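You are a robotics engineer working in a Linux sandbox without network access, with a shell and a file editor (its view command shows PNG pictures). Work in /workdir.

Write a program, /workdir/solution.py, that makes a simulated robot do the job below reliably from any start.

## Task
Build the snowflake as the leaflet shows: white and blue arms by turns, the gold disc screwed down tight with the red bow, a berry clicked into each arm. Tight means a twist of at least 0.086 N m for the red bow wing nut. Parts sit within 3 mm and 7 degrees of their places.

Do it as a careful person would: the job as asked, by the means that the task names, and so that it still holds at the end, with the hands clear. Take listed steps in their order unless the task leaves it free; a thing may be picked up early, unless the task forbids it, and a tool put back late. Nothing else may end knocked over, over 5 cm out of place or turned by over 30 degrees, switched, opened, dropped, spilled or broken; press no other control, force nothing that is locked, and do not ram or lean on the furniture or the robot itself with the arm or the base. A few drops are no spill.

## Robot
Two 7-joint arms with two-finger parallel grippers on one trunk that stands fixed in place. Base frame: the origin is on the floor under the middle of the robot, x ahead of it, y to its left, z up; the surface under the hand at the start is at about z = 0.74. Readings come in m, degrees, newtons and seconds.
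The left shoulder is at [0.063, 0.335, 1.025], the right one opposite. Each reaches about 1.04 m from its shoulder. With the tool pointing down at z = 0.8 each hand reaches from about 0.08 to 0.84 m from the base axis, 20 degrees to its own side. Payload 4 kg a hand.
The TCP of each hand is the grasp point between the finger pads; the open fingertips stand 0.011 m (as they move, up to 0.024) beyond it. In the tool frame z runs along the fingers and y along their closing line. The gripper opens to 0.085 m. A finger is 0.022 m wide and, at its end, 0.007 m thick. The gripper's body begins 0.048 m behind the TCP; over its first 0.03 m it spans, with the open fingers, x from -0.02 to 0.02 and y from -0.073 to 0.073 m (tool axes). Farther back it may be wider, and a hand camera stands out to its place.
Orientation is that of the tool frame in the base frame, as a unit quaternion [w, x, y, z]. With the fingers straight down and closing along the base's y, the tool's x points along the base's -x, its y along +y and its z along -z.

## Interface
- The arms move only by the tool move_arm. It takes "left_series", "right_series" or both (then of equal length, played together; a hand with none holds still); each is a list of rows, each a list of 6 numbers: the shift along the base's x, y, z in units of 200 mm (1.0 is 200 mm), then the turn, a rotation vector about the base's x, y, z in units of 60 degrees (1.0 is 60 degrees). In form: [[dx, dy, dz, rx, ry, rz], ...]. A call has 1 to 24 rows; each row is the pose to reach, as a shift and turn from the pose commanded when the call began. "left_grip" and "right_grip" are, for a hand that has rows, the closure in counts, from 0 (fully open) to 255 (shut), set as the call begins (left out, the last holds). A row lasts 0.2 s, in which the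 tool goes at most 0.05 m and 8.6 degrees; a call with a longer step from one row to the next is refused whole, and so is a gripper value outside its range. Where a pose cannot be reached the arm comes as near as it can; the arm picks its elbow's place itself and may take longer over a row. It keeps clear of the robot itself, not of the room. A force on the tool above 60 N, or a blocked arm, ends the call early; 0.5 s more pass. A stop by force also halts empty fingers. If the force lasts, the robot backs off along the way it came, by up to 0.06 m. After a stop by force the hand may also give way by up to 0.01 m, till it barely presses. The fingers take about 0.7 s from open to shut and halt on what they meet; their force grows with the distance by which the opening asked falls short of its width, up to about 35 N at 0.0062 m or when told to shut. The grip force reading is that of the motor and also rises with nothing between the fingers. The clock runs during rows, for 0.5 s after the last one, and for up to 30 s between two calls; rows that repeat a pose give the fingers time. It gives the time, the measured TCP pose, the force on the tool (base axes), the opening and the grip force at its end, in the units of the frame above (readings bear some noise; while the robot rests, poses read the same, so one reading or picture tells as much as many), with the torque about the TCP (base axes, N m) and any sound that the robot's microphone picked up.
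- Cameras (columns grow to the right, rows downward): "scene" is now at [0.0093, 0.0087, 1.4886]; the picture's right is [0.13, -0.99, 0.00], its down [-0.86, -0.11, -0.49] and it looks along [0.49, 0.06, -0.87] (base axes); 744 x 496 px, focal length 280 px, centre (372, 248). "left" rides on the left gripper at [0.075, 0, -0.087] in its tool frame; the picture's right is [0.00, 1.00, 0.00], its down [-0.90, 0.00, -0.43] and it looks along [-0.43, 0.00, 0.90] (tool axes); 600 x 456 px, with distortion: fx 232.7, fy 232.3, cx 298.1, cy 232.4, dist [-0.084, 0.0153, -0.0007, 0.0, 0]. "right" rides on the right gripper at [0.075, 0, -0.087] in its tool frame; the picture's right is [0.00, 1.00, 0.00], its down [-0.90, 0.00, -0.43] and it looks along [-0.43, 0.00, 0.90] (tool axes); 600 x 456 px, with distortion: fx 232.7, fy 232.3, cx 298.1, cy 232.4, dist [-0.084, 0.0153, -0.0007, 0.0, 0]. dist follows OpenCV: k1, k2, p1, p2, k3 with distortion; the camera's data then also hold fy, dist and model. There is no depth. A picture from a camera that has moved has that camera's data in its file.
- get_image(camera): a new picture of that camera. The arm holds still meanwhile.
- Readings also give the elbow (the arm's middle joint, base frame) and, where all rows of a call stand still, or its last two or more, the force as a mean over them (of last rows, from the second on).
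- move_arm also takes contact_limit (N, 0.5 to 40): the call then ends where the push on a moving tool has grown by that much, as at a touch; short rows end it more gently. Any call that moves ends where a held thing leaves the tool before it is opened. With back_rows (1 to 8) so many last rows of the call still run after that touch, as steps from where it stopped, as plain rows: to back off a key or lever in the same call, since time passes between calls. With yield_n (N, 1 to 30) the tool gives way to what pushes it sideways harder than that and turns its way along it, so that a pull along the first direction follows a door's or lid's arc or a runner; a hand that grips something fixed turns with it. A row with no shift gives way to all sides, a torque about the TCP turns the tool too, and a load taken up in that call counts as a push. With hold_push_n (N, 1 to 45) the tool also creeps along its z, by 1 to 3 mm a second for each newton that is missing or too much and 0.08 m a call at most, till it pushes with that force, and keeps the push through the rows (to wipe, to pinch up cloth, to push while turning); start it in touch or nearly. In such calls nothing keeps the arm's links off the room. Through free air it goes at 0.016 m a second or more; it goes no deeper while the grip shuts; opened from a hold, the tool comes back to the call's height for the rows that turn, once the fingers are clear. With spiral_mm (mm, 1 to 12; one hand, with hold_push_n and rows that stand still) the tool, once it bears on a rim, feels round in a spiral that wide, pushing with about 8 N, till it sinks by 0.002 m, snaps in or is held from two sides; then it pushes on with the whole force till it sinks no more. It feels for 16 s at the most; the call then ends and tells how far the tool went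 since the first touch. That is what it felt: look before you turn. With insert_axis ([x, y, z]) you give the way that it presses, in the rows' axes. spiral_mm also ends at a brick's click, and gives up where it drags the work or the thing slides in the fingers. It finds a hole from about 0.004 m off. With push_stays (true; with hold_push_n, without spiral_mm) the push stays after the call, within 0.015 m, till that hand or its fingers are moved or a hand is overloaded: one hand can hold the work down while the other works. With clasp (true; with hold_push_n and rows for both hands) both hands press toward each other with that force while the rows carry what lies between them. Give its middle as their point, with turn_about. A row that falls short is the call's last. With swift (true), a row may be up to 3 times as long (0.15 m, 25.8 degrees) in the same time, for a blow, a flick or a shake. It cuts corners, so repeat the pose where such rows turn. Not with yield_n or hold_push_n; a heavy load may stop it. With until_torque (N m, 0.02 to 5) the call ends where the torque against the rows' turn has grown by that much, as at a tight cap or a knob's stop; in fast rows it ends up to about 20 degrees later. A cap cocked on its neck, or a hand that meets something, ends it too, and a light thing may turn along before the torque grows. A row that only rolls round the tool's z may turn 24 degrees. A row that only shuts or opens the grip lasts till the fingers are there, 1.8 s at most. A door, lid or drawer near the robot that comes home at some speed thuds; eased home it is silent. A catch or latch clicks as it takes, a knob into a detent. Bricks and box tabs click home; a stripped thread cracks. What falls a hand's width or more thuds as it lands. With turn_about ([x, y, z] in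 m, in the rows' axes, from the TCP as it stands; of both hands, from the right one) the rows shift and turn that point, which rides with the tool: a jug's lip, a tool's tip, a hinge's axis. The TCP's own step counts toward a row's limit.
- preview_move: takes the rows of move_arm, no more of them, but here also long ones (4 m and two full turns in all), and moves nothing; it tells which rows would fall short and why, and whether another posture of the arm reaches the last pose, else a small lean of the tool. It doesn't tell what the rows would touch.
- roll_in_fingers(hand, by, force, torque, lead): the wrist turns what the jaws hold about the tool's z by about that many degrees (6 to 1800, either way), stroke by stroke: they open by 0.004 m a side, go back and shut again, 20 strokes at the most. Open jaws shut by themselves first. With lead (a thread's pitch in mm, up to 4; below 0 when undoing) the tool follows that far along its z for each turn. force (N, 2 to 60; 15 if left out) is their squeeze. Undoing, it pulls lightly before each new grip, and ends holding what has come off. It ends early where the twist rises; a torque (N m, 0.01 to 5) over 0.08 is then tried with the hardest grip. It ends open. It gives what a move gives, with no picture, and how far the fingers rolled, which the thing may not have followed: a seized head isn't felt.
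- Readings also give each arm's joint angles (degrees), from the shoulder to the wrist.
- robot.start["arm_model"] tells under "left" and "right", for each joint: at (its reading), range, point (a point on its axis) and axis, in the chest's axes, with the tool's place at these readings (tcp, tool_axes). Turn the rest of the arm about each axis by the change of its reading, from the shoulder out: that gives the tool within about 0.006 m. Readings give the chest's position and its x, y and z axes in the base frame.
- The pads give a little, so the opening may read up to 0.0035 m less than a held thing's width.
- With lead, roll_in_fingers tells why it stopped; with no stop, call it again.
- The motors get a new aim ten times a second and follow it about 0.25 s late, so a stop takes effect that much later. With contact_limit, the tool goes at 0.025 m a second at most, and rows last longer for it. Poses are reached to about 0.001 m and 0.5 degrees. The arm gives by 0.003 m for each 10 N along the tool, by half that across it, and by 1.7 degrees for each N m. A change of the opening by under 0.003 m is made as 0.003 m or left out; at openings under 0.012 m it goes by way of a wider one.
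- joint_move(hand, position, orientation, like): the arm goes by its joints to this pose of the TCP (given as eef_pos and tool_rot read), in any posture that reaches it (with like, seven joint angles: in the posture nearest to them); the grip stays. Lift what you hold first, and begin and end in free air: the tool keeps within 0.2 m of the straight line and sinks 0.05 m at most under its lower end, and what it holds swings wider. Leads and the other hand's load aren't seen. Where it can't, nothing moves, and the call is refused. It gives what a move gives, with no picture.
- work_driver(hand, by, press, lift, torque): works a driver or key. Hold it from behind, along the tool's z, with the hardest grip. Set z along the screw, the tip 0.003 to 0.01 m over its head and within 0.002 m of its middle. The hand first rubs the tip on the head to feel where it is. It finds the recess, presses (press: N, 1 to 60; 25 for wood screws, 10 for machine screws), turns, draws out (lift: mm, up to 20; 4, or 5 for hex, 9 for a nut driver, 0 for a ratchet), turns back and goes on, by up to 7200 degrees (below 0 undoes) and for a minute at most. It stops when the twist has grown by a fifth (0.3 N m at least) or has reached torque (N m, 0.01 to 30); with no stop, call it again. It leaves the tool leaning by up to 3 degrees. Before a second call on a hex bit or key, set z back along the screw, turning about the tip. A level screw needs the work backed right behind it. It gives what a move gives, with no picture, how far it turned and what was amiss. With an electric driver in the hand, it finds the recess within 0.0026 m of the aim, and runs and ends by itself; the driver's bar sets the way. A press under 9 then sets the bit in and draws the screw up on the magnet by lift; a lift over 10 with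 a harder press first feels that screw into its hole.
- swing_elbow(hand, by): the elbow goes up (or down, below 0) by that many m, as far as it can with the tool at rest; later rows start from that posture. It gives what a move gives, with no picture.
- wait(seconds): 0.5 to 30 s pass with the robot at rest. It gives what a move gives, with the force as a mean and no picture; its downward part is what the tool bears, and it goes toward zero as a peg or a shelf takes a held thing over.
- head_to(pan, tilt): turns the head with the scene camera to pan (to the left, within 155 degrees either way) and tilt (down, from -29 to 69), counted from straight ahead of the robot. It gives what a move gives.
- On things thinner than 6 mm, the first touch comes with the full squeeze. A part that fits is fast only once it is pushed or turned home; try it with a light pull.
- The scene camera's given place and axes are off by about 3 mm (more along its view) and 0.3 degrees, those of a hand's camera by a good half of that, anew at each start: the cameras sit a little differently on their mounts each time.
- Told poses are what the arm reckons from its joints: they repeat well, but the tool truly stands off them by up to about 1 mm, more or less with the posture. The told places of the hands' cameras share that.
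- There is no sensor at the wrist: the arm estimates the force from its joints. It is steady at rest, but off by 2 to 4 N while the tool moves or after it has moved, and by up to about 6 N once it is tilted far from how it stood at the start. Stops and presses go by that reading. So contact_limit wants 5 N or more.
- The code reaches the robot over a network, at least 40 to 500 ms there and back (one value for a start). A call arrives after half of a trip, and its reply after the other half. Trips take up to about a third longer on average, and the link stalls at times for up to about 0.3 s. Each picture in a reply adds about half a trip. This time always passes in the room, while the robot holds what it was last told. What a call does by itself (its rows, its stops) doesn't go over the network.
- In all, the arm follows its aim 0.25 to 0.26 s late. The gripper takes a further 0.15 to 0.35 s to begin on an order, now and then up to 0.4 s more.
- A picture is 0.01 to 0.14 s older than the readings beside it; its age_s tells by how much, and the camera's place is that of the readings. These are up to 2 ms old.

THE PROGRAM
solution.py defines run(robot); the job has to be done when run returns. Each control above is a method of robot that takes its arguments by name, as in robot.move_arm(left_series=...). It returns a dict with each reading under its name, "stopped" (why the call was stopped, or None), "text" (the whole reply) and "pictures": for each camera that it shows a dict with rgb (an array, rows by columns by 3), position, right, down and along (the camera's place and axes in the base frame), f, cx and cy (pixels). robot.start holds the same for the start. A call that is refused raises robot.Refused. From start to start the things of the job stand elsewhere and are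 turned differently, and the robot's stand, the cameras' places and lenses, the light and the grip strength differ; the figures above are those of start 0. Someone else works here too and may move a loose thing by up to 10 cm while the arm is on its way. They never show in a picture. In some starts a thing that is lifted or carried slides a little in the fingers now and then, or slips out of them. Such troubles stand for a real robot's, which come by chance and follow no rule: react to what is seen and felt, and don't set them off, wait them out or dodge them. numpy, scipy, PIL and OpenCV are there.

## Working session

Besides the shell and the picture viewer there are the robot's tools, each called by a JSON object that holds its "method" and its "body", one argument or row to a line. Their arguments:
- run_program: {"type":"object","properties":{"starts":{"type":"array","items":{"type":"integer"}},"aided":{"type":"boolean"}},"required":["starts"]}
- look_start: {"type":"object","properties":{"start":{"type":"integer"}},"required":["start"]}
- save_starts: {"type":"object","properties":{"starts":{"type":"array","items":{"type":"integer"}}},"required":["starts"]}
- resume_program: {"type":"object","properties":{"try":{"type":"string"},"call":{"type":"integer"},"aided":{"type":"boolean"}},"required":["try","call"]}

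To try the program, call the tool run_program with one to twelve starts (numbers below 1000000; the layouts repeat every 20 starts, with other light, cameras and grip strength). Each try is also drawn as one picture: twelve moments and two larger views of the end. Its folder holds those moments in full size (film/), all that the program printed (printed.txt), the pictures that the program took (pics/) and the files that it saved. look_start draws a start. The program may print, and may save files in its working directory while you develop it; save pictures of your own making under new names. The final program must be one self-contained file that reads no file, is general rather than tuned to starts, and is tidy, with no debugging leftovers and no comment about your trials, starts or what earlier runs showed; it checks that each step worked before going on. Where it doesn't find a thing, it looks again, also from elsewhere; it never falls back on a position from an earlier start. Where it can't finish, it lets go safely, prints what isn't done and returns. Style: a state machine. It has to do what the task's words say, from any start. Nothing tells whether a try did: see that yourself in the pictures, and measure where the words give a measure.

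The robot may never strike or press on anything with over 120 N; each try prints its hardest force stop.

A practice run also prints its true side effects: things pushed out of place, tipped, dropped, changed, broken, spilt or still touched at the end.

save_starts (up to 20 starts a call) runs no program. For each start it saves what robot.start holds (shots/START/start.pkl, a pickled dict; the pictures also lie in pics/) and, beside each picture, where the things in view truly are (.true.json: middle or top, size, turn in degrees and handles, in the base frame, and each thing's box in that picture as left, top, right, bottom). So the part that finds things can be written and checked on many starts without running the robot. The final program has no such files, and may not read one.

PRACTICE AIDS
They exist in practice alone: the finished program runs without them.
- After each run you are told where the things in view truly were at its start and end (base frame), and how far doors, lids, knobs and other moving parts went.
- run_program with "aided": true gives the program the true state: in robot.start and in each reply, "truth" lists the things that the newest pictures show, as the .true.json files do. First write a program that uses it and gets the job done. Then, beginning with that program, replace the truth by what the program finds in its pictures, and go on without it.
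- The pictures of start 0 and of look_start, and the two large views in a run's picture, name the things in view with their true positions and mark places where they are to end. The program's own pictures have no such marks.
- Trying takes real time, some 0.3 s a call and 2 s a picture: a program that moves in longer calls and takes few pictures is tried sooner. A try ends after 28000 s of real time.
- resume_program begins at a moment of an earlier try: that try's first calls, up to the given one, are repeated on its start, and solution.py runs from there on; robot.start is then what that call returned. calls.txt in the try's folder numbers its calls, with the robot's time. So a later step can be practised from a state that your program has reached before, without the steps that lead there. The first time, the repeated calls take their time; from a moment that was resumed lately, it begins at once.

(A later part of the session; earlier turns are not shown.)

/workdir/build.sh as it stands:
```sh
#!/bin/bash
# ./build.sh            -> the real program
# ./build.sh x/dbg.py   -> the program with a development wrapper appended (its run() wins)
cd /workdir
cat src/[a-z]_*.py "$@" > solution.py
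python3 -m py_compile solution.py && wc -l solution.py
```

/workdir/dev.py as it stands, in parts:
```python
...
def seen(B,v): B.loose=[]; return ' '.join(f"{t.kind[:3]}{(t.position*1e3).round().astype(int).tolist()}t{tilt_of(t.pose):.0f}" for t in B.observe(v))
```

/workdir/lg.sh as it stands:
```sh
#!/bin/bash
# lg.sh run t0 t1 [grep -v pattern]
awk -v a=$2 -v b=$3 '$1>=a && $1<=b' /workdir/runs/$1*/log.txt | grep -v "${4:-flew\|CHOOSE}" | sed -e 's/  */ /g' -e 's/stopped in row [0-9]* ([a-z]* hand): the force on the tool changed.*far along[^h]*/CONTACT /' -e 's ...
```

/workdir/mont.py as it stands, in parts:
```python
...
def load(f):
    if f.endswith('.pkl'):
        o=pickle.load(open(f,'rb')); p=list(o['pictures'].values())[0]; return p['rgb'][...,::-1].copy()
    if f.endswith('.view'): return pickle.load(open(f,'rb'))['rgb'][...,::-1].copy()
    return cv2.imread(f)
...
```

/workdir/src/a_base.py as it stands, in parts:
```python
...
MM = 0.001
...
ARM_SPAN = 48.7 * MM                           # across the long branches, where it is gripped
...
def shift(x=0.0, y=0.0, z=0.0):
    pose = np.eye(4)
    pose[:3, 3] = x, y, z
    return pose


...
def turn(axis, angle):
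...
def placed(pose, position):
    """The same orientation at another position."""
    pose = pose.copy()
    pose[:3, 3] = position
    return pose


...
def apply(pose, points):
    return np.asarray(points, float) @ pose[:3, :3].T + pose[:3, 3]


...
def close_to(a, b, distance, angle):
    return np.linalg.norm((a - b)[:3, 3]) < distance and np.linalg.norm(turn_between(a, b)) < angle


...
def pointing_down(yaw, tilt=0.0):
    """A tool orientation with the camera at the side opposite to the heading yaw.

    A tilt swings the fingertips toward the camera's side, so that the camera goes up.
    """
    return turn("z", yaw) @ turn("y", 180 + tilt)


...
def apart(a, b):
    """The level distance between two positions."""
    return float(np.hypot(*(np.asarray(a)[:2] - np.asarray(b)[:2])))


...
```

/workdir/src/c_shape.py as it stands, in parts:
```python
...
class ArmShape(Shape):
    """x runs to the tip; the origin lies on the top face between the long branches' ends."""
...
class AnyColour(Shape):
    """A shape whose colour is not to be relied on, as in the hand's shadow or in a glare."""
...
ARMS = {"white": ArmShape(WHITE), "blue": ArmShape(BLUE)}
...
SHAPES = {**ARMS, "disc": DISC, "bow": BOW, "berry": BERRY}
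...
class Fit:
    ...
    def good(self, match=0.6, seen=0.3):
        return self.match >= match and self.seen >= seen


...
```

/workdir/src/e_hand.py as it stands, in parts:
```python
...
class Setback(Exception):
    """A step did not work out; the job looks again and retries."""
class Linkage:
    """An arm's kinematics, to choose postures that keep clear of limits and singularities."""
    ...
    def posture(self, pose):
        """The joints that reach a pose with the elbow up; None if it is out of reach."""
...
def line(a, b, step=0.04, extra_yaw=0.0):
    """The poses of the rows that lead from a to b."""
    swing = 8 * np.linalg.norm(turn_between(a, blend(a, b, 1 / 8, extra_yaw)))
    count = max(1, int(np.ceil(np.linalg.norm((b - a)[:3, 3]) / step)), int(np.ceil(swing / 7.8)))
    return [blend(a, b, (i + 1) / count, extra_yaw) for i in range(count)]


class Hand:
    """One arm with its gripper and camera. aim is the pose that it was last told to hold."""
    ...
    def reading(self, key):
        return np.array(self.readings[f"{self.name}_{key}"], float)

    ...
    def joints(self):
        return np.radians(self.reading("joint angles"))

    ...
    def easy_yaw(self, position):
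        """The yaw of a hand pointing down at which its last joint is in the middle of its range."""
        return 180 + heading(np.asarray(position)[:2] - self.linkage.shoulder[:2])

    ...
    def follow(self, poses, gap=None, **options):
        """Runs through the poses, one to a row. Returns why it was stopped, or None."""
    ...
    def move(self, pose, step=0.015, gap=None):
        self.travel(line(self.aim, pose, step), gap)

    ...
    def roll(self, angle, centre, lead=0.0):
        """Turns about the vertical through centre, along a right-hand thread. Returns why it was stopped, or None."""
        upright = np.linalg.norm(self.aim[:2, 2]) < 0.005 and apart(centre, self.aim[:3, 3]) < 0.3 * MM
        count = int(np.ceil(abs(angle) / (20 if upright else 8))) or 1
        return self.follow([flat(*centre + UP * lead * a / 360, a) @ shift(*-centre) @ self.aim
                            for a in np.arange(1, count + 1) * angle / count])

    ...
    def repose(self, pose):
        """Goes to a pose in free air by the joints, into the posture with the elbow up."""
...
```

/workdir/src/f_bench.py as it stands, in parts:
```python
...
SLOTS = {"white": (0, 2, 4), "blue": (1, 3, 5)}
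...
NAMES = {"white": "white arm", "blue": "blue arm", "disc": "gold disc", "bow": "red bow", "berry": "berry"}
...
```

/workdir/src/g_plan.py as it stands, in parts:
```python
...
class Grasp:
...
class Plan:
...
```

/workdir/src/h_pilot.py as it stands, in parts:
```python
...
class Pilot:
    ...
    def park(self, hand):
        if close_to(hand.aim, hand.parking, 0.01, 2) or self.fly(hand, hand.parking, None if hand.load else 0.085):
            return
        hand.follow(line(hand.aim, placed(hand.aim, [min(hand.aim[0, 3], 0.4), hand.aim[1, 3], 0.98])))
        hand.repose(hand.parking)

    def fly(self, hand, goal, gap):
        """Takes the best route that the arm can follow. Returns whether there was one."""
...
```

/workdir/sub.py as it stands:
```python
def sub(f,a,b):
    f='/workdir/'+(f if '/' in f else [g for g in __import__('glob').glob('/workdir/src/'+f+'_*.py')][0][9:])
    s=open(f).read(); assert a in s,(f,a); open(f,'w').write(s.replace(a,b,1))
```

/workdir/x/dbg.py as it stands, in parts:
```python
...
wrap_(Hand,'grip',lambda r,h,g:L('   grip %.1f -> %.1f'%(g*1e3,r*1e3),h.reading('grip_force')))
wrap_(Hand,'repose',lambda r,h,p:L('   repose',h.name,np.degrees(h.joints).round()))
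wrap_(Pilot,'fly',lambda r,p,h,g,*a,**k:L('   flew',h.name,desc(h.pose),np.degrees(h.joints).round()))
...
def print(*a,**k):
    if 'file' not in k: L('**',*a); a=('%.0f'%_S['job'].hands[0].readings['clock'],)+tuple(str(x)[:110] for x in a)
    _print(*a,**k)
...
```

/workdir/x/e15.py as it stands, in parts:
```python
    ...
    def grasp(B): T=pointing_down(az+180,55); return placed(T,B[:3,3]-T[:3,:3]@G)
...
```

```bash
cd /workdir && cat src/a_base.py | sed -n 1,168p
```

```text
"""Builds the foam snowflake: six arms into the hub, the gold disc, the red bow, six berries.

Lengths are in metres and angles in degrees. A pose is a 4 x 4 matrix in the base frame.
"""
from copy import copy
from dataclasses import dataclass, replace
from enum import Enum
from functools import cached_property, lru_cache, partial
from itertools import product, takewhile

import cv2
import numpy as np
from scipy.ndimage import map_coordinates
from scipy.spatial import ConvexHull
from scipy.spatial.transform import Rotation

MM = 0.001
UP = np.array([0.0, 0.0, 1.0])

# The kit. Heights count from the top of the work board.
TABLE_Z = 0.74
BOARD_THICK = 9 * MM
BOARD_BOX = (-0.14, 0.16, -0.36, 0.36)         # x and y limits, seen from the hub
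RACK_BOX = (0.088, 0.112, 0.16, 0.34)
RACK_TOP = 14 * MM
HUB_TOP = 17 * MM
STUD_TOP = 40 * MM
ARM_THICK = 18 * MM
ARM_SPAN = 48.7 * MM                           # across the long branches, where it is gripped
ARM_SEAT = 70.0 * MM                           # from the hub's axis to a seated arm's grip point
ARM_TAIL = -44.2 * MM
ARM_HOLE = 10.8 * MM
DISC_RADIUS = 35.3 * MM
DISC_HEIGHT = 14 * MM
BOSS_WIDTH = 29 * MM
BOW_LENGTH = 42 * MM
BOW_HEIGHT = 14 * MM
THREAD_PITCH = 1 * MM
BALL_RADIUS = 7.6 * MM
STEM_RADIUS = 2.95 * MM
STEM_TIP = 19 * MM                             # from the middle of a berry's ball
BERRY_SEAT = 7.5 * MM                          # the ball's middle over the face that it sits on
RESTING_DIP = 17.0                             # a lying berry rests level, or with its stem dipped by this
LEAFLET_SIZE = (0.193, 0.42, 0.265)
LEAFLET_LEAN = 0.15                            # how far its top stands behind its foot


# ---------------------------------------------------------------- poses

def unit(v):
    v = np.asarray(v, float)
    return v / (np.linalg.norm(v, axis=-1, keepdims=True) + 1e-12)


def shift(x=0.0, y=0.0, z=0.0):
    pose = np.eye(4)
    pose[:3, 3] = x, y, z
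    return pose


def spin(rotvec):
    """The pose of a turn by a rotation vector in degrees."""
    pose = np.eye(4)
    pose[:3, :3] = Rotation.from_rotvec(rotvec, degrees=True).as_matrix()
    return pose


def turn(axis, angle):
    i, j = {"x": (1, 2), "y": (2, 0), "z": (0, 1)}[axis]
    pose = np.eye(4)
    pose[i, i] = pose[j, j] = np.cos(np.radians(angle))
    pose[j, i] = np.sin(np.radians(angle))
    pose[i, j] = -pose[j, i]
    return pose


def placed(pose, position):
    """The same orientation at another position."""
    pose = pose.copy()
    pose[:3, 3] = position
    return pose


def inverse(pose):
    return np.linalg.inv(pose)


def apply(pose, points):
    return np.asarray(points, float) @ pose[:3, :3].T + pose[:3, 3]


def turn_between(a, b):
    """The rotation vector, in base axes, that takes pose a's orientation to pose b's."""
    return Rotation.from_matrix(b[:3, :3] @ a[:3, :3].T).as_rotvec(degrees=True)


def close_to(a, b, distance, angle):
    return np.linalg.norm((a - b)[:3, 3]) < distance and np.linalg.norm(turn_between(a, b)) < angle


def angle_between(u, v):
    return float(np.degrees(np.arccos(np.clip(unit(u) @ unit(v), -1, 1))))


def turn_onto(u, v):
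    """The shortest turn that takes direction u to direction v."""
    return spin(unit(np.cross(u, v)) * angle_between(u, v))


def heading(v):
    return float(np.degrees(np.arctan2(v[1], v[0])))


def wrap(angle, period=360.0):
    return (angle + period / 2) % period - period / 2


def flat(x, y, z, yaw=0.0):
    return shift(x, y, z) @ turn("z", yaw)


def pointing_down(yaw, tilt=0.0):
    """A tool orientation with the camera at the side opposite to the heading yaw.

    A tilt swings the fingertips toward the camera's side, so that the camera goes up.
    """
    return turn("z", yaw) @ turn("y", 180 + tilt)


def yaw_of(tool):
    return heading(-tool[:3, 0])


def apart(a, b):
    """The level distance between two positions."""
    return float(np.hypot(*(np.asarray(a)[:2] - np.asarray(b)[:2])))


def box(x0, x1, y0, y1, z0, z1):
    return np.array([[x, y, z] for x in (x0, x1) for y in (y0, y1) for z in (z0, z1)], float)


def rectangle(x0, x1, y0, y1):
    return np.array([[x0, y0], [x1, y0], [x1, y1], [x0, y1]])


def ring(radius, z, count=24):
    a = np.arange(count) * 2 * np.pi / count
    return np.c_[radius * np.cos(a), radius * np.sin(a), np.full(count, z)]


def prism(outline, z0, z1):
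    outline = np.asarray(outline, float)
    return np.vstack([np.c_[outline, np.full(len(outline), z)] for z in (z0, z1)])


def surface(pieces, spacing):
    """Points that cover the faces of convex pieces."""
    points = []
    for piece in pieces:
        for corners in piece[ConvexHull(piece).simplices]:
            n = int(np.ceil(np.linalg.norm(corners - np.roll(corners, 1, 0), axis=1).max() / spacing))
            i, j = np.nonzero(np.add.outer(np.arange(n + 1), np.arange(n + 1)) <= n)
            points.append(np.c_[i, j, n - i - j] @ corners / n)
    points = np.vstack(list(pieces) + points)
    return points[np.unique(np.round(points / spacing), axis=0, return_index=True)[1]]
```

```bash
cd /workdir && cat > x/p3.py <<'E'
import sys; sys.path.insert(0,'/workdir')
from sub import sub
sub('e','''    @property
    def parking(self):
        return placed(pointing_down(180), [0.36, 0.45 * self.side, 1.0])

    def strain(self, pose):
        """How awkward a pose is for this arm; it stays away from where the other one is parked."""
        if min(pose[1, 3] * self.side, apply(pose, [0, 0, -Linkage.WRIST])[1] * self.side) < -0.27:
            return np.inf
        return self.linkage.strain(self.linkage.posture(pose))
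''','''    @property
    def flipped(self):
        """Whether the wrist is bent the other way than in the postures that are planned for."""
        return self.joints[5] * self.linkage.signs[5] < 0

    @property
    def parking(self):
        return placed(pointing_down(180), [0.36, 0.45 * self.side, 1.0])

    def strain(self, pose):
        """How awkward it is for this arm to hover over a pose and go down to it.

        It stays away from where the other one is parked.
        """
        if min(pose[1, 3] * self.side, apply(pose, [0, 0, -Linkage.WRIST])[1] * self.side) < -0.27:
            return np.inf
        return max(self.linkage.strain(self.linkage.posture(shift(z=z) @ pose)) for z in (0.0, HOVER))
''')
sub('e','''GIVE = 1.2 * MM         # by how much an arm may stay behind its aim for each newton
''','''GIVE = 1.2 * MM         # by how much an arm may stay behind its aim for each newton
HOVER = 50 * MM
''')
sub('i','''HOVER = 50 * MM
''','')
sub('e','''    def repose(self, pose):
        """Goes to a pose in free air by the joints, into the posture with the elbow up."""
        x, y, z, w = Rotation.from_matrix(pose[:3, :3]).as_quat()
        try:
            reply = self.call("joint_move", hand=self.name, position=pose[:3, 3].tolist(), orientation=[w, x, y, z],
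                              like=np.degrees(self.linkage.posture(pose)).tolist())
        except self.robot.Refused:
            return
        self.aim = self.pose if reply["stopped"] else pose
''','''    def repose(self):
        """Goes to the parking place by the joints, into the posture with the elbow up.

        A flipped wrist is brought straight first, or the hand would swing too wide.
        """
        straight = self.parking @ shift(z=-Linkage.WRIST) @ turn("y", 60) @ shift(z=Linkage.WRIST)
        for pose in [straight] * bool(self.flipped) + [self.parking]:
            with suppress(self.robot.Refused):
                reply = self.call("joint_move", hand=self.name, position=pose[:3, 3].tolist(),
                                  orientation=np.roll(Rotation.from_matrix(pose[:3, :3]).as_quat(), 1).tolist(),
                                  like=np.degrees(self.linkage.posture(pose)).tolist())
                self.aim = self.pose if reply["stopped"] else pose
''')
sub('a','from copy import copy\n','from contextlib import suppress\nfrom copy import copy\n')
sub('h','''        if not self.fly(hand, goal, gap):
            self.park(hand)
            hand.repose(hand.parking)
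''','''        if hand.flipped and apart(goal[:3, 3], hand.aim[:3, 3]) > 0.05 or not self.fly(hand, goal, gap):
            self.park(hand)
            hand.repose()
''')
sub('h','''0.98])))
        hand.repose(hand.parking)''','''0.98])))
        hand.repose()''')
E
python3 x/p3.py && sed -i "s/wrap_(Hand,'repose',lambda r,h,p:/wrap_(Hand,'repose',lambda r,h:/" x/dbg.py && cat > x/e_flip.py <<'E'


np.set_printoptions(precision=1, suppress=True, linewidth=200)
def run(robot):
    r=dict(robot.start)
    r['pictures']={'right':robot.get_image(camera='right')['pictures']['right']}
    h=Hand(robot,'right',r)
    call=h.call
    def c(control,**k):
        try: rep=call(control,**k)
        except robot.Refused as e: print('refused',k,e); raise
        print(control,rep['clock'],h.pose[:3,3]*1e3,np.degrees(h.joints),np.array(k.get('like',[]))); return rep
    h.call=c
    print('joints',np.degrees(h.joints),h.flipped)
    h.repose()
E
./build.sh x/e_flip.py
```

```text
2177 solution.py
```

{"method": "resume_program", "body": {
  "try": "028_start72",
  "call": 991
}}

```text
start 72: the program ran to its end; ended at 1598 s after 3 calls; force stops 0; side effects: flake berry is still touched; picture: runs/030_start72/film.png
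truly, at the start (base frame, m): white snowflake arm middle [0.359, 0.268, 0.756], turned -81.0 degrees; blue snowflake arm middle [0.409, 0.135, 0.758], turned -90.0 degrees; white snowflake arm middle [0.409, 0.065, 0.758], turned -90.0 degrees; blue snowflake arm middle [0.358, -0.235, 0.758], turned -103.0 degrees; white snowflake arm middle [0.41, -0.335, 0.758], turned -90.0 degrees; blue snowflake arm middle [0.509, -0.448, 0.758], turned 8.0 degrees; gold cover disc middle [0.53, -0.29, 0.756], turned -90.0 degrees; red berry peg middle [0.333, 0.07, 0.757], turned -132.0 degrees; red berry peg middle [0.585, 0.185, 0.757], turned -51.0 degrees; red berry peg middle [0.528, 0.165, 0.765], turned -90.0 degrees; red berry peg middle [0.48, 0.139, 0.757], turned -158.0 degrees; red berry peg middle [0.566, 0.145, 0.757], turned 136.0 degrees; red berry peg middle [0.528, 0.075, 0.765], turned -90.0 degrees; red bow wing nut middle [0.404, -0.475, 0.747], turned -22.0 degrees; snowflake hub middle [0.428, -0.1, 0.769], turned -90.0 degrees; snowflake work board middle [0.438, -0.1, 0.751], turned -90.0 degrees
truly, at the end (base frame, m): white snowflake arm middle [0.392, -0.163, 0.758], turned 150.0 degrees; blue snowflake arm middle [0.464, -0.162, 0.758], turned -151.0 degrees; white snowflake arm middle [0.5, -0.1, 0.758], turned -91.0 degrees; blue snowflake arm middle [0.465, -0.038, 0.758], turned -31.0 degrees; white snowflake arm middle [0.393, -0.037, 0.758], turned 30.0 degrees; blue snowflake arm middle [0.356, -0.1, 0.758], turned 90.0 degrees; gold cover disc middle [0.429, -0.1, 0.774], turned -90.0 degrees; red berry peg middle [0.388, -0.03, 0.769], turned -43.0 degrees; red berry peg middle [0.356, -0.45, 0.975], turned -159.0 degrees; red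 berry peg middle [0.469, -0.03, 0.769], turned -90.0 degrees; red berry peg middle [0.348, -0.1, 0.769], turned -15.0 degrees; red berry peg middle [0.388, -0.17, 0.769], turned -24.0 degrees; red berry peg middle [0.509, -0.1, 0.769], turned -90.0 degrees; red bow wing nut middle [0.428, -0.1, 0.788], turned -4.0 degrees; snowflake hub middle [0.428, -0.1, 0.769], turned -90.0 degrees; snowflake work board middle [0.438, -0.1, 0.751], turned -90.0 degrees
joints [  34.     7.8   63.4  111.3  172.5  -65.5 -147.8] True
refused {'hand': 'right', 'position': [0.6280348624712837, -0.45000000000000007, 1.15475], 'orientation': [3.0616169978683824e-17, 0.8660254037844387, -5.302876193624535e-17, 0.4999999999999999], 'like': [-20.850515850268966, 5.34041140578927, -0.0, 109.93041346568691, -70.89420423998997, 19.037834735539974, 80.66125763371646]} it found no way there; nothing moved
refused {'hand': 'right', 'position': [0.36, -0.45, 1.0], 'orientation': [-3.749399456654644e-33, 1.0, -6.123233995736766e-17, -6.123233995736766e-17], 'like': [-20.850515850268962, 5.3404114057892835, -0.0, 109.93041346568691, 0.0024980259461803637, 64.73519540925847, 20.85122284029328]} it found no way there; nothing moved
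```

```bash
cd /workdir && cat > x/e_flip.py <<'E'


np.set_printoptions(precision=1, suppress=True, linewidth=200)
def run(robot):
    r=dict(robot.start)
    r['pictures']={'right':robot.get_image(camera='right')['pictures']['right']}
    h=Hand(robot,'right',r)
    call=h.call
    def c(control,**k):
        try: rep=call(control,**k)
        except robot.Refused as e: print('refused',np.array(k.get('like',[])),e); raise
        print(control,rep['clock'],h.pose[:3,3]*1e3,np.degrees(h.joints),np.array(k.get('like',[])),rep['stopped']); return rep
    h.call=c
    def jm(pose):
        with suppress(robot.Refused):
            h.call("joint_move", hand=h.name, position=pose[:3, 3].tolist(), orientation=np.roll(Rotation.from_matrix(pose[:3, :3]).as_quat(), 1).tolist(), like=np.degrees(h.linkage.posture(pose)).tolist())
            h.aim=pose
    print('joints',np.degrees(h.joints),h.flipped)
    wrist=apply(h.parking,[0,0,-Linkage.WRIST])
    S=lambda a: placed(pointing_down(h.easy_yaw(wrist),a),wrist)@shift(z=Linkage.WRIST)
    print(np.degrees(h.linkage.posture(S(55))))
    jm(S(57))
    if h.flipped:
        h.move(S(57),0.04)
        jm(S(57))
    jm(h.parking)
E
./build.sh x/e_flip.py
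```

```text
2188 solution.py
```

{"method": "resume_program", "body": {
  "try": "028_start72",
  "call": 991
}}

```text
start 72: the program ran to its end; ended at 1601 s after 5 calls; force stops 0; side effects: flake berry is still touched; picture: runs/031_start72/film.png
truly, at the start (base frame, m): white snowflake arm middle [0.359, 0.268, 0.756], turned -81.0 degrees; blue snowflake arm middle [0.409, 0.135, 0.758], turned -90.0 degrees; white snowflake arm middle [0.409, 0.065, 0.758], turned -90.0 degrees; blue snowflake arm middle [0.358, -0.235, 0.758], turned -103.0 degrees; white snowflake arm middle [0.41, -0.335, 0.758], turned -90.0 degrees; blue snowflake arm middle [0.509, -0.448, 0.758], turned 8.0 degrees; gold cover disc middle [0.53, -0.29, 0.756], turned -90.0 degrees; red berry peg middle [0.333, 0.07, 0.757], turned -132.0 degrees; red berry peg middle [0.585, 0.185, 0.757], turned -51.0 degrees; red berry peg middle [0.528, 0.165, 0.765], turned -90.0 degrees; red berry peg middle [0.48, 0.139, 0.757], turned -158.0 degrees; red berry peg middle [0.566, 0.145, 0.757], turned 136.0 degrees; red berry peg middle [0.528, 0.075, 0.765], turned -90.0 degrees; red bow wing nut middle [0.404, -0.475, 0.747], turned -22.0 degrees; snowflake hub middle [0.428, -0.1, 0.769], turned -90.0 degrees; snowflake work board middle [0.438, -0.1, 0.751], turned -90.0 degrees
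truly, at the end (base frame, m): white snowflake arm middle [0.392, -0.163, 0.758], turned 150.0 degrees; blue snowflake arm middle [0.464, -0.162, 0.758], turned -151.0 degrees; white snowflake arm middle [0.5, -0.1, 0.758], turned -91.0 degrees; blue snowflake arm middle [0.465, -0.038, 0.758], turned -31.0 degrees; white snowflake arm middle [0.393, -0.037, 0.758], turned 30.0 degrees; blue snowflake arm middle [0.356, -0.1, 0.758], turned 90.0 degrees; gold cover disc middle [0.429, -0.1, 0.774], turned -90.0 degrees; red berry peg middle [0.388, -0.03, 0.769], turned -43.0 degrees; red berry peg middle [0.62, -0.549, 1.124], turned -147.0 degrees; red berry peg middle [0.469, -0.03, 0.769], turned -90.0 degrees; red berry peg middle [0.348, -0.1, 0.769], turned -15.0 degrees; red berry peg middle [0.388, -0.17, 0.769], turned -24.0 degrees; red berry peg middle [0.509, -0.1, 0.769], turned -90.0 degrees; red bow wing nut middle [0.428, -0.1, 0.788], turned -4.0 degrees
joints [  34.     7.8   63.4  111.3  172.5  -65.5 -147.8] True
[-20.9   5.3  -0.  109.9  -0.    9.7   0. ]
refused [-20.9   5.3  -0.  109.9  -0.    7.7   0. ] it found no way there; nothing moved
move_arm 1600.2 [ 602.5 -542.4 1141.4] [  21.     5.8   47.6  111.1  137.5  -10.4 -138.4] [] None
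refused [-20.9   5.3  -0.  109.9  -0.    7.7   0. ] it found no way there; nothing moved
refused [-20.9   5.3  -0.  109.9   0.   64.7  20.9] it found no way there; nothing moved
```

```bash
cd /workdir && cat > x/e_flip.py <<'E'


np.set_printoptions(precision=1, suppress=True, linewidth=200)
def run(robot):
    r=dict(robot.start)
    r['pictures']={'right':robot.get_image(camera='right')['pictures']['right']}
    h=Hand(robot,'right',r)
    call=h.call
    def c(control,**k):
        try: rep=call(control,**k)
        except robot.Refused as e: print('refused',np.array(k.get('like',[])),e); raise
        print(control,rep['clock'],h.pose[:3,3]*1e3,np.degrees(h.joints),np.array(k.get('like',[])),rep['stopped']); return rep
    h.call=c
    def jm(pose,like=None):
        with suppress(robot.Refused):
            h.call("joint_move", hand=h.name, position=pose[:3, 3].tolist(), orientation=np.roll(Rotation.from_matrix(pose[:3, :3]).as_quat(), 1).tolist(), like=(np.degrees(h.linkage.posture(pose)) if like is None else like).tolist())
            h.aim=pose
    print('joints',np.degrees(h.joints),h.flipped)
    wrist=apply(h.parking,[0,0,-Linkage.WRIST])
    S=lambda a: placed(pointing_down(h.easy_yaw(wrist),a),wrist)@shift(z=Linkage.WRIST)
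    jm(shift(z=.02)@h.parking,np.degrees(h.joints))
    jm(h.parking,np.array([-20.9,5.3,0,109.9,175,-64.7,-159]))
    h.move(S(57),0.04)
    h.move(S(65),0.04)
    h.move(S(80),0.04)
    jm(S(57))
    jm(h.parking)
E
./build.sh x/e_flip.py
```

```text
2189 solution.py
```

{"method": "resume_program", "body": {
  "try": "028_start72",
  "call": 991
}}

```text
start 72: the program ran to its end; ended at 1621 s after 8 calls; force stops 0; side effects: flake berry is still touched; picture: runs/032_start72/film.png
truly, at the start (base frame, m): white snowflake arm middle [0.359, 0.268, 0.756], turned -81.0 degrees; blue snowflake arm middle [0.409, 0.135, 0.758], turned -90.0 degrees; white snowflake arm middle [0.409, 0.065, 0.758], turned -90.0 degrees; blue snowflake arm middle [0.358, -0.235, 0.758], turned -103.0 degrees; white snowflake arm middle [0.41, -0.335, 0.758], turned -90.0 degrees; blue snowflake arm middle [0.509, -0.448, 0.758], turned 8.0 degrees; gold cover disc middle [0.53, -0.29, 0.756], turned -90.0 degrees; red berry peg middle [0.333, 0.07, 0.757], turned -132.0 degrees; red berry peg middle [0.585, 0.185, 0.757], turned -51.0 degrees; red berry peg middle [0.528, 0.165, 0.765], turned -90.0 degrees; red berry peg middle [0.48, 0.139, 0.757], turned -158.0 degrees; red berry peg middle [0.566, 0.145, 0.757], turned 136.0 degrees; red berry peg middle [0.528, 0.075, 0.765], turned -90.0 degrees; red bow wing nut middle [0.404, -0.475, 0.747], turned -22.0 degrees; snowflake hub middle [0.428, -0.1, 0.769], turned -90.0 degrees; snowflake work board middle [0.438, -0.1, 0.751], turned -90.0 degrees
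truly, at the end (base frame, m): white snowflake arm middle [0.392, -0.163, 0.758], turned 150.0 degrees; blue snowflake arm middle [0.464, -0.162, 0.758], turned -151.0 degrees; white snowflake arm middle [0.5, -0.1, 0.758], turned -91.0 degrees; blue snowflake arm middle [0.465, -0.038, 0.758], turned -31.0 degrees; white snowflake arm middle [0.393, -0.037, 0.758], turned 30.0 degrees; blue snowflake arm middle [0.356, -0.1, 0.758], turned 90.0 degrees; gold cover disc middle [0.429, -0.1, 0.774], turned -90.0 degrees; red berry peg middle [0.388, -0.03, 0.769], turned -43.0 degrees; red berry peg middle [0.357, -0.45, 0.976], turned -159.0 degrees; red berry peg middle [0.469, -0.03, 0.769], turned -90.0 degrees; red berry peg middle [0.348, -0.1, 0.769], turned -15.0 degrees; red berry peg middle [0.388, -0.17, 0.769], turned -24.0 degrees; red berry peg middle [0.509, -0.1, 0.769], turned -90.0 degrees; red bow wing nut middle [0.428, -0.1, 0.788], turned -4.0 degrees; snowflake hub middle [0.428, -0.1, 0.769], turned -90.0 degrees; snowflake work board middle [0.438, -0.1, 0.751], turned -90.0 degrees
joints [  34.     7.8   63.4  111.3  172.5  -65.5 -147.8] True
joint_move 1598.4 [ 360.5 -449.7 1020.6] [  35.9    5.6   63.5  108.5  174.8  -69.2 -150.6] [  34.     7.8   63.4  111.3  172.5  -65.5 -147.8] None
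joint_move 1600.1 [ 359.8 -450.2 1000.1] [  22.8    5.8   49.6  111.3  175.1  -64.9 -151.4] [ -20.9    5.3    0.   109.9  175.   -64.7 -159. ] None
move_arm 1602.7 [ 603.4 -542.8 1142. ] [  16.5    5.5   42.4  110.8  142.   -10.  -142.9] [] None
move_arm 1605.0 [ 622.  -550.3 1178.7] [ -29.4    5.6   -8.2  109.6  121.4    0.  -120.5] [] None
move_arm 1608.1 [ 644.6 -558.6 1254.6] [ -76.1   13.3  -64.   108.6  148.4   18.8 -139.3] [] None
refused [-20.9   5.3  -0.  109.9  -0.    7.7   0. ] it found no way there; nothing moved
joint_move 1620.4 [ 360.4 -450.1  999.9] [-25.3   5.4  -3.3 109.9   0.1  64.6  22. ] [-20.9   5.3  -0.  109.9   0.   64.7  20.9] None
```

```bash
cd /workdir && cat > x/p4.py <<'E'
import sys; sys.path.insert(0,'/workdir')
from sub import sub
sub('e','''        A flipped wrist is brought straight first, or the hand would swing too wide.
        """
        straight = self.parking @ shift(z=-Linkage.WRIST) @ turn("y", 60) @ shift(z=Linkage.WRIST)
        for pose in [straight] * bool(self.flipped) + [self.parking]:
            with suppress(self.robot.Refused):
                reply = self.call("joint_move", hand=self.name, position=pose[:3, 3].tolist(),
                                  orientation=np.roll(Rotation.from_matrix(pose[:3, :3]).as_quat(), 1).tolist(),
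                                  like=np.degrees(self.linkage.posture(pose)).tolist())
                self.aim = self.pose if reply["stopped"] else pose
''','''        A wrist that is bent the wrong way is first swung up through its straight line.
        """
        goal, wrist = self.parking, apply(self.parking, [0, 0, -Linkage.WRIST])
        if self.joints[5] * self.linkage.signs[5] < 0 and close_to(self.aim, goal, 0.01, 2):
            for tilt in (55, 65, 80):
                raised = placed(pointing_down(self.easy_yaw(wrist), tilt), wrist) @ shift(z=Linkage.WRIST)
                self.follow(line(self.aim, raised))
        with suppress(self.robot.Refused):
            reply = self.call("joint_move", hand=self.name, position=goal[:3, 3].tolist(),
                              orientation=np.roll(Rotation.from_matrix(goal[:3, :3]).as_quat(), 1).tolist(),
                              like=np.degrees(self.linkage.posture(goal)).tolist())
            self.aim = self.pose if reply["stopped"] else goal
''')
sub('e','''    @property
    def flipped(self):
        """Whether the wrist is bent the other way than in the postures that are planned for."""
        return self.joints[5] * self.linkage.signs[5] < 0

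''','')
sub('h','''        if hand.flipped and apart(goal[:3, 3], hand.aim[:3, 3]) > 0.05 or not self.fly(hand, goal, gap):
''','''        if not self.fly(hand, goal, gap):
''')
# presence check
sub('i','''        if not seen.good(0.4, 0.2):
            raise Setback(f"the {NAMES[thing.kind]} is not between''','''        if seen.matches[0] < 0.33 or seen.seen < 0.2:
            raise Setback(f"the {NAMES[thing.kind]} is not between''')
# arm grasps
sub('g','''    reserve: float = 0.0    # by how much the hand may stay higher, where it has no room
''','''    reserve: float = 0.0    # by how much the hand may stay higher, where it has no room
    span: float = 0.0       # the width of a foam part before the fingers squash it
''')
sub('g','''                extra = abs(lean) / 10 + (high - 6) / 4 + (57 - opening) / 4
                yield Grasp(tool, opening * MM, (48 * MM, 45 * MM), (38 * MM, 49 * MM), cost + extra, True)
    for yaw, (x, width), high in product((0, 180), ((-24, 16), (31, 37)), (10, 16)):
        tool = pose @ shift(x * MM, 0, high * MM) @ pointing_down(yaw)
        yield Grasp(tool, (width + 9) * MM, ((width - 4) * MM,), ((width - 9) * MM, (width + 2) * MM), 3 + high / 10)
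''','''                extra = abs(lean) / 10 + (high - 6) / 4 + (57 - opening) / 4
                yield Grasp(tool, opening * MM, (48 * MM, 45 * MM), (38 * MM, 49 * MM), cost + extra, True,
                            span=ARM_SPAN)
    for yaw, (x, span), high in product((0, 180), ((-24 * MM, 16 * MM), (31 * MM, 37 * MM)), (8, 14)):
        tool = pose @ shift(x, 0, high * MM) @ pointing_down(yaw)
        yield Grasp(tool, span + 9 * MM, (span - 9 * MM,), (span - 8.5 * MM, span + 2 * MM), 3 + high / 10, span=span)
''')
sub('i','''    squash = hand.gap / ARM_SPAN if load.grasp.builds else 1.0
    shape = ArmShape(ARMS[kind].mix, squash) if kind in SLOTS else AnyColour(SHAPES[kind])
''','''    shape = ArmShape(ARMS[kind].mix, hand.gap / load.grasp.span) if kind in SLOTS else AnyColour(SHAPES[kind])
''')
E
python3 x/p4.py; cat src/f_bench.py; grep -n "class Thing" -A32 src/d_find.py
```

```text
# ---------------------------------------------------------------- what is on the table

COUNTS = {"white": 3, "blue": 3, "disc": 1, "bow": 1, "berry": 6}      # in the leaflet's order
SLOTS = {"white": (0, 2, 4), "blue": (1, 3, 5)}
FASTENED = ("bow", "berry")
NAMES = {"white": "white arm", "blue": "blue arm", "disc": "gold disc", "bow": "red bow", "berry": "berry"}


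def levelled(pose, kind, home):
    """A built-in part's pose without what is only the error of a fit: it lies flat, and mostly at its home's height."""
    return flat(*pose[:2, 3], (pose if kind in FASTENED else home)[2, 3], heading(pose[:3, 0]))


class Relief:
    """The heights of everything on the table, seen from above."""
    CELL = 1.5 * MM
    CORNER = np.array([0.0, -0.9])

    def __init__(self, ground=TABLE_Z):
        self.heights = np.full((800, 1200), ground, np.float32)

    def add(self, pieces, margin=0.0):
        for piece in pieces:
            widened = (piece[:, None, :2] + ring(margin, 0, 8)[:, :2]).reshape(-1, 2)
            hull = cv2.convexHull(np.round((widened - self.CORNER)[:, ::-1] / self.CELL).astype(np.int32))
            left, top, width, height = cv2.boundingRect(hull)
            part = self.heights[max(top, 0):max(top + height, 0), max(left, 0):max(left + width, 0)]
            if part.size:
                layer = cv2.fillConvexPoly(np.zeros_like(part), hull - [max(left, 0), max(top, 0)], piece[:, 2].max())
                np.maximum(part, layer, out=part)
        return self

    def at(self, points):
        cells = np.round((points[..., :2] - self.CORNER) / self.CELL).astype(int)
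        return self.heights[cells[..., 0].clip(0, 799), cells[..., 1].clip(0, 1199)]

    def room(self, points):
        """How high the lowest of these points stays over what lies under it."""
        return float((points[..., 2] - self.at(points)).min())


class Bench:
    """The board, the hub and the leaflet, the parts that are built in and those that lie loose."""
    LAYERS = {"hub": 0, "white": 1, "blue": 1, "disc": 2, "bow": 3, "berry": 3}

    def __init__(self, board, hub, leaflet):
        self.board, self.hub = board, hub
        self.leaflet = None if leaflet is None else inverse(board) @ leaflet
        self.built = {}
        self.loose = []

    def over_rack(self, point):
        x, y, _ = apply(inverse(self.board), point)
        return abs(x - np.mean(RACK_BOX[:2])) < 5 * MM and RACK_BOX[2] < y < RACK_BOX[3]

    def levels(self, point, radius):
        """The heights of the faces within a radius of a point on which a thing may lie."""
        def outside(limits):
            x, y, _ = apply(inverse(self.board), point)
            return max(limits[0] - x, x - limits[1], limits[2] - y, y - limits[3])

        top, from_hub = self.board[2, 3], apart(point, self.hub[:3, 3])
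        flake = ARM_SEAT + 48 * MM if self.built else 48 * MM
        faces = [(top - BOARD_THICK, outside(BOARD_BOX) > -radius),
                 (top, outside(BOARD_BOX) < radius and outside(RACK_BOX) > -radius),
                 (top + RACK_TOP, outside(RACK_BOX) < radius),
                 (top + ARM_THICK, from_hub < flake + radius),
                 (top + ARM_THICK + DISC_HEIGHT, ("disc", 0) in self.built and from_hub < BOSS_WIDTH / 2 + radius)]
        return [height for height, near in faces if near]

    def slot(self, number):
        return self.hub @ turn("z", 60 * number) @ shift(ARM_SEAT, 0, ARM_THICK - HUB_TOP)

    def berry_seats(self):
        return {("berry", number): apply(thing.pose, [ARM_HOLE, 0, BERRY_SEAT])
                for (part, number), thing in self.built.items() if part == "arm"}

    def homes(self, kind):
        """The free places of a kind of part in the snowflake, as poses by their keys."""
        if kind in SLOTS:
            homes = {("arm", number): self.slot(number) for number in SLOTS[kind]}
        elif kind == "berry":
            homes = {("berry", number): shift(*apply(self.slot(number), [ARM_HOLE, 0, BERRY_SEAT]))
                     for number in range(6)}
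            homes.update({key: shift(*seat) for key, seat in self.berry_seats().items()})
        else:
            homes = {(kind, 0): self.hub @ shift(z=ARM_THICK - HUB_TOP + DISC_HEIGHT * (kind == "bow"))}
        return {key: pose for key, pose in homes.items() if key not in self.built}

    def adopt(self, thing):
        """Counts a thing as built in if it stands in a free place whose turn has come. Returns whether it does."""
        for key, home in self.homes(thing.kind).items():
            off = inverse(home) @ thing.pose
            standing = apart(off[:3, 3], [0, 0]) < 3.5 * MM and tilt_of(off) < (3 if thing.kind in SLOTS else 12)
            low = -4 * MM < off[2, 3] < (9 * MM if thing.kind in FASTENED else 2 * MM)
            due = not any(self.wanted(kind) for kind in takewhile(lambda kind: kind != thing.kind, COUNTS))
            if standing and low and due and (thing.kind not in SLOTS or abs(heading(off[:3, 0])) < 6):
                self.built[key] = Thing(thing.kind, levelled(thing.pose, thing.kind, home))
                return True
        return False

    def leaflet_pieces(self):
        """The leaflet; if it was not found, all the room behind the board counts as taken."""
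        if self.leaflet is None:
            return [apply(self.board, box(0.21, 0.5, -0.4, 0.4, -BOARD_THICK, LEAFLET_SIZE[2]))]
        return [apply(self.board @ self.leaflet, piece) for piece in LEAFLET.pieces]

    def relief(self, margin, without=None):
        """The heights with every thing widened by a margin, and the leaflet by more."""
        relief = Relief().add(self.leaflet_pieces(), margin + 15 * MM)
        relief.add([apply(self.board, piece) for piece in BOARD.pieces], margin)
        relief.add([apply(self.hub, piece) for piece in HUB.pieces], margin)
        for thing in self.loose + list(self.built.values()):
            if thing is not without:
                relief.add(thing.pieces, margin)
        return relief

    def hidden(self, view, held=None):
        """The mask of where a picture is not searched: the fingers, the leaflet, what is held or fastened."""
        leaflet = surface([np.vstack(self.leaflet_pieces())], 15 * MM)
        leaflet = leaflet[unit(leaflet - view.eye) @ view.axes[:, 2] > 0.4]
        known = [thing for thing in self.built.values() if thing.kind in FASTENED] + [held] * bool(held)
        return view.fingers | view.cover([leaflet] + [piece for thing in known for piece in thing.pieces], 3)

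    def revise(self, thing, views):
        """Measures a loose thing in pictures from different sides."""
        seen = Finder(self, views, [self.hidden(view) for view in views]).again(thing)
        if seen.good(0.5, 0.4):
            thing.pose = seen.pose

    def observe(self, view, held=None):
        """Brings the loose things up to date with a picture. Returns those that it shows."""
        hidden = self.hidden(view, held)
        found = [new for new in Finder(self, [view], [hidden]).all()
                 if not any(new.same_as(old) for old in self.built.values()) and not self.adopt(new)]
        for old in list(self.loose):
            twin = next((new for new in found if new.same_as(old)), None)
            if twin is None and self.plain_to_see(old, view, hidden):
                self.loose.remove(old)
            elif twin is not None:
                if twin.distance < 1.25 * old.distance or twin.distance < NEAR:
                    old.pose, old.distance = twin.pose, twin.distance
                found[found.index(twin)] = old
        self.loose = found + [old for old in self.loose if old not in found]
        for kind in COUNTS:
            wanted = self.wanted(kind) - bool(held and held.kind == kind)
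            for doubtful in sorted(self.of_kind(kind), key=lambda thing: thing.distance)[wanted and wanted + 2:]:
                self.loose.remove(doubtful)
        return [thing for thing in found if thing in self.loose]

    def plain_to_see(self, thing, view, hidden):
        sight = unit(thing.position - view.eye)
        near_enough = np.linalg.norm(thing.position - view.eye) < max(NEAR, 1.1 * thing.distance)
        in_sight = view.shows(view.project(np.vstack(thing.pieces)), hidden, 12).all()
        return near_enough and sight[2] < -0.7 and in_sight

    def of_kind(self, kind):
        return [thing for thing in self.loose if thing.kind == kind]

    def wanted(self, kind):
        """How many parts of a kind have still to be built in."""
        return COUNTS[kind] - sum(thing.kind == kind for thing in self.built.values())

    def missing(self):
        """The kinds of which a part is neither built in nor known to lie somewhere."""
        return [kind for kind in COUNTS if len(self.of_kind(kind)) < self.wanted(kind)]

    def measure(self, view, kind, pose, slack, held=None):
        """Fits a part of the snowflake, leaving out what lies over it."""
        above = [thing for thing in self.built.values() if self.LAYERS[thing.kind] > self.LAYERS[kind]]
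        hidden = view.fingers | view.cover([piece for thing in above + [held] if thing for piece in thing.pieces])
        shape = SHAPES.get(kind) or (HUB.rim() if len(self.built) > 3 else HUB)
        return fit([view], AnyColour(shape) if kind == "disc" else shape, pose, slack, hidden=[hidden])

    def update_hub(self, view, held=None):
        """The hub has some play on the board."""
        hub = self.measure(view, "hub", self.hub, (1.5, 1.5, 0.1, 0.1, 0.1, 2), held)
        if hub.good(0.6, 0.2):
            self.hub = flat(*hub.pose[:2, 3], self.hub[2, 3], heading(hub.pose[:3, 0]))


103:class Thing:
104-    kind: str
105-    pose: np.ndarray
106-    distance: float = 0.0       # from the camera that measured it
107-    troubles: int = 0
108-    layings: int = 0
109-    fast: bool = False          # of a built-in bow or berry: it is screwed tight or clicked home
110-
111-    @property
112-    def position(self):
113-        return self.pose[:3, 3]
114-
115-    @property
116-    def pieces(self):
117-        return [apply(self.pose, piece) for piece in SHAPES[self.kind].pieces]
118-
119-    def same_as(self, other):
120-        near = 11 * MM if self.kind == "berry" else 22 * MM
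121-        return self.kind == other.kind and apart(self.position, other.position) < near
122-
123-
124-class Finder:
125-    """Finds the loose parts in a picture. With a second one from another side, it is sure of heights and tilts."""
126-    HEIGHTS = {"white": ARM_THICK, "blue": ARM_THICK, "disc": 0.0}      # of their origins over what they lie on
127-
128-    def __init__(self, bench, views, hidden):
129-        self.bench, self.views, self.hidden = bench, views, hidden
130-        self.view = views[0]
131-
132-    @cached_property
133-    def top(self):
134-        x, y, z = self.bench.board[:3, 3]
135-        return TopView(self.view, z + 12 * MM, (x - 0.24, x + 0.42, y - 0.68, y + 0.68), self.hidden[0])
```

```bash
cd /workdir && cat > x/p5.py <<'E'
import sys; sys.path.insert(0,'/workdir')
from sub import sub
sub('f','''        self.loose = []

    def over_rack''','''        self.loose = []
        self.failed = []        # the plans that did not work out

    def over_rack''')
sub('j','''            plan.thing.troubles += 1
        view, held''','''            plan.thing.troubles += 1
            self.bench.failed.append(plan)
        view, held''')
sub('g','''                    plans.append(Plan(cost + way + swing + hand.strain(grasp.tool), self.thing, hand, grasp))
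''','''                    again = 2 * sum(old.hand is hand and close_to(old.grasp.tool, grasp.tool, 12 * MM, 10)
                                    for old in self.bench.failed)
                    plans.append(Plan(cost + way + swing + again + hand.strain(grasp.tool), self.thing, hand, grasp))
''')
E
python3 x/p5.py; ./lg.sh 028_start78 200 217 "flew\|CHOOSE\|saw"; ./lg.sh 028_start79 194 208 "flew\|CHOOSE\|saw"; ./lg.sh 028_start75 936 956 "flew\|CHOOSE";  ./lg.sh 028_start83 165 196 "flew\|CHOOSE"
```

```text
 202.0 look 32 call 119 right [448.1 -208.2 823. ] ypr[-31.5 0.1 179.9] gap 0.0573
 202.0 revised blue [446.4 -206.8 766.1] ypr[23.3 0.4 0. ] t0 m 0.98 [0.98 0.97]
 202.0 plan blue [446.4 -206.8 766.1] ypr[23.3 0.4 0. ] d0.16 right cost 1.4 g1.0 key ('arm', 1) tool [446.5 -206.8 772.1] ypr[23.3 0.4 -180. ] place [513.2 9.6 767. ] ypr[59.9 0. 0. ]
 202.0 PICK call 119 cpu 22
 209.1 sink 28.4 of 28.0 [0.9 -0.7 0.3] None 
 209.1 look 33 call 123 right [447.4 -207.3 772. ] ypr[23. 0.3 179.7] gap 0.0573
 211.5 grip 48.0 -> 46.1 0.5
 213.7 grip 45.0 -> 37.7 0.2
 213.7 ** pick: the fingers did not close on the blue arm
 213.7 RECOVER call 125 cpu 22
 215.2 grip 57.0 -> 57.3 0.0
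 217.0 look 34 call 128 right [447. -207.2 834.7] ypr[23.5 0.4 179.9] gap 0.0573
 217.0 plan blue [447.6 -206.6 767.1] ypr[22.4 0. 0.1] d0.17 right cost 2.0 g1.0 key ('arm', 1) tool [447.6 -206.6 773.1] ypr[22.4 0. -179.9] place [513.2 9.6 767. ] ypr[59.9 0. 0. ]
 217.0 APPROACH call 128 cpu 23
 196.1 look 31 call 119 left [363.9 276.4 822.6] ypr[-48.3 -0.5 179.7] gap 0.0571
 196.1 revised white [362.9 277.7 766.1] ypr[76.6 -0. -0.1] t0 m 0.99 [0.98 1. ]
 196.1 plan white [362.9 277.7 766.1] ypr[76.6 -0. -0.1] d0.16 left cost 2.1 g0.0 key ('arm', 4) tool [362.9 277.7 772.1] ypr[-103.4 0. -179.9] place [393.6 -110.5 767. ] ypr[-120. 0. 0.]
 196.1 PICK call 119 cpu 25
 202.4 sink 28.2 of 28.0 [-1.3 1. -3.8] None 
 202.4 look 32 call 123 left [363.1 278.6 771.7] ypr[-103.3 -0.2 -180. ] gap 0.0571
 204.3 grip 48.0 -> 46.2 0.9
 206.2 grip 45.0 -> 49.3 1.8
 206.2 ** pick: the fingers did not close on the white arm
 206.2 RECOVER call 125 cpu 25
 207.4 grip 57.0 -> 56.8 0.1
 938.3 look 123 call 556 left [542.3 104.6 825.7] ypr[-54.8 -0. 179.7] gap 0.0305
 938.3 revised berry [543.2 99.1 756.9] ypr[48.8 89. 179.3] t91 m 1.00 [1. 1.]
 938.3 plan berry [543.2 99.1 756.9] ypr[48.8 89. 179.3] d0.17 left cost 17.5 g0.0 key None tool [541.3 96.8 781.5] ypr[49.5 0. 180. ] place [491.9 101.3 757.1] ypr[150. 71. 0.]
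 938.3 PICK call 556 cpu 54
 949.1 sink 27.4 of 28.0 [-0.7 1.4 -0.4] None heard: snap
 949.1 look 124 call 561 left [540.4 97.4 782. ] ypr[49.2 0.4 -179.9] gap 0.0235
 951.9 grip 12.0 -> 21.6 0.1
 951.9 ** pick: the fingers did not close on the berry
 951.9 RECOVER call 562 cpu 55
 953.6 grip 24.0 -> 23.5 0.1
 955.4 look 125 call 565 left [539.9 97.8 835.1] ypr[49.1 0.3 -179.9] gap 0.0235
 955.4 saw ber[600, 161, 757]t90 ber[543, 100, 757]t91 missing []
 955.4 plan berry [543.1 99.7 756.6] ypr[51.2 89.1 -177.7] d0.18 left cost 19.6 g3.0 key None tool [543.1 103.7 775.6] ypr[-0. 0. 180.] place [491.9 66.3 757.1] ypr[-30. 89.1 -180. ]
 955.4 APPROACH call 565 cpu 56
 175.8 look 30 call 117 right [356.2 -286.5 823.4] ypr[0.1 0.4 180. ] gap 0.0571
 175.8 saw whi[297, -271, 767]t0 blu[332, -371, 767]t0 dis[459, -250, 750]t0 bow[441, -421, 743]t18 missing []
 175.8 plan white [296.7 -271.3 767.1] ypr[6.4 0.2 0.1] d0.19 right cost 5.7 g3.9 key None tool [301.5 -270.8 774.5] ypr[6.4 14.2 -179.9] place [391.9 114.5 767. ] ypr[30. 0. 0.]
 175.8 APPROACH call 117 cpu 25
 180.1 look 31 call 120 right [301.5 -272. 825.1] ypr[6.3 14.4 179.8] gap 0.0531
 180.1 saw whi[296, -271, 767]t0 blu[331, -370, 767]t0 blu[324, -216, 767]t0 missing []
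 184.1 look 32 call 123 right [300.7 -271.7 825. ] ypr[-49.6 8.1 168.1] gap 0.0531
 184.1 revised white [295.4 -271.1 766. ] ypr[6.4 0.4 0.1] t0 m 0.99 [0.99 1. ]
 184.1 plan none
 184.1 ** approach: there is no way to take the white arm
 184.1 RECOVER call 123 cpu 26
 185.4 look 33 call 125 right [300.8 -271.6 835.3] ypr[-49.6 8.1 168.1] gap 0.0531
 185.4 saw whi[296, -271, 767]t0 blu[331, -371, 767]t0 blu[324, -216, 767]t0 missing []
 185.4 plan white [296.1 -271.4 767.1] ypr[6.3 -0.3 0.2] d0.17 right cost 6.9 g3.9 key None tool [300.8 -270.9 774.5] ypr[6.4 13.7 -179.8] place [391.9 114.5 767. ] ypr[30. 0. 0.]
 185.4 APPROACH call 125 cpu 28
 190.5 look 34 call 128 right [300.8 -272. 824.7] ypr[6.6 13.8 -179.8] gap 0.0531
 190.5 saw whi[296, -271, 767]t0 blu[324, -216, 767]t0 blu[332, -371, 767]t0 missing []
 194.6 look 35 call 131 right [299.6 -271.6 824.8] ypr[-49.5 8.3 168.6] gap 0.0531
 194.6 revised white [295.7 -271.3 766.4] ypr[6.4 0.3 0.1] t0 m 0.98 [0.99 0.84]
 194.6 plan white [295.7 -271.3 766.4] ypr[6.4 0.3 0.1] d0.16 right cost 5.9 g2.9 key None tool [300.6 -270.7 773.8] ypr[6.4 14.3 -179.9] place [391.9 114.5 767. ] ypr[30. 0. 0.]
 194.6 PICK call 131 cpu 30
```

```bash
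cd /workdir && cat > x/p6.py <<'E'
import sys; sys.path.insert(0,'/workdir')
from sub import sub
sub('e','''        self.follow([self.aim], gap)
        return self.gap
''','''        """Sets the opening and waits till the fingers are there, bear on something or rest. Returns the opening."""
        self.follow([self.aim], gap)
        before = np.inf
        for _ in range(4):
            if min(abs(self.gap - gap), abs(self.gap - before)) < 1 * MM or self.reading("grip_force") > 10:
                break
            before = self.gap
            self.call("wait", seconds=0.5)
        return self.gap
''')
E
python3 x/p6.py; ./build.sh x/dbg.py; awk 'length>120{print FILENAME": "FNR}' src/*.py
```

```text
2236 solution.py
```

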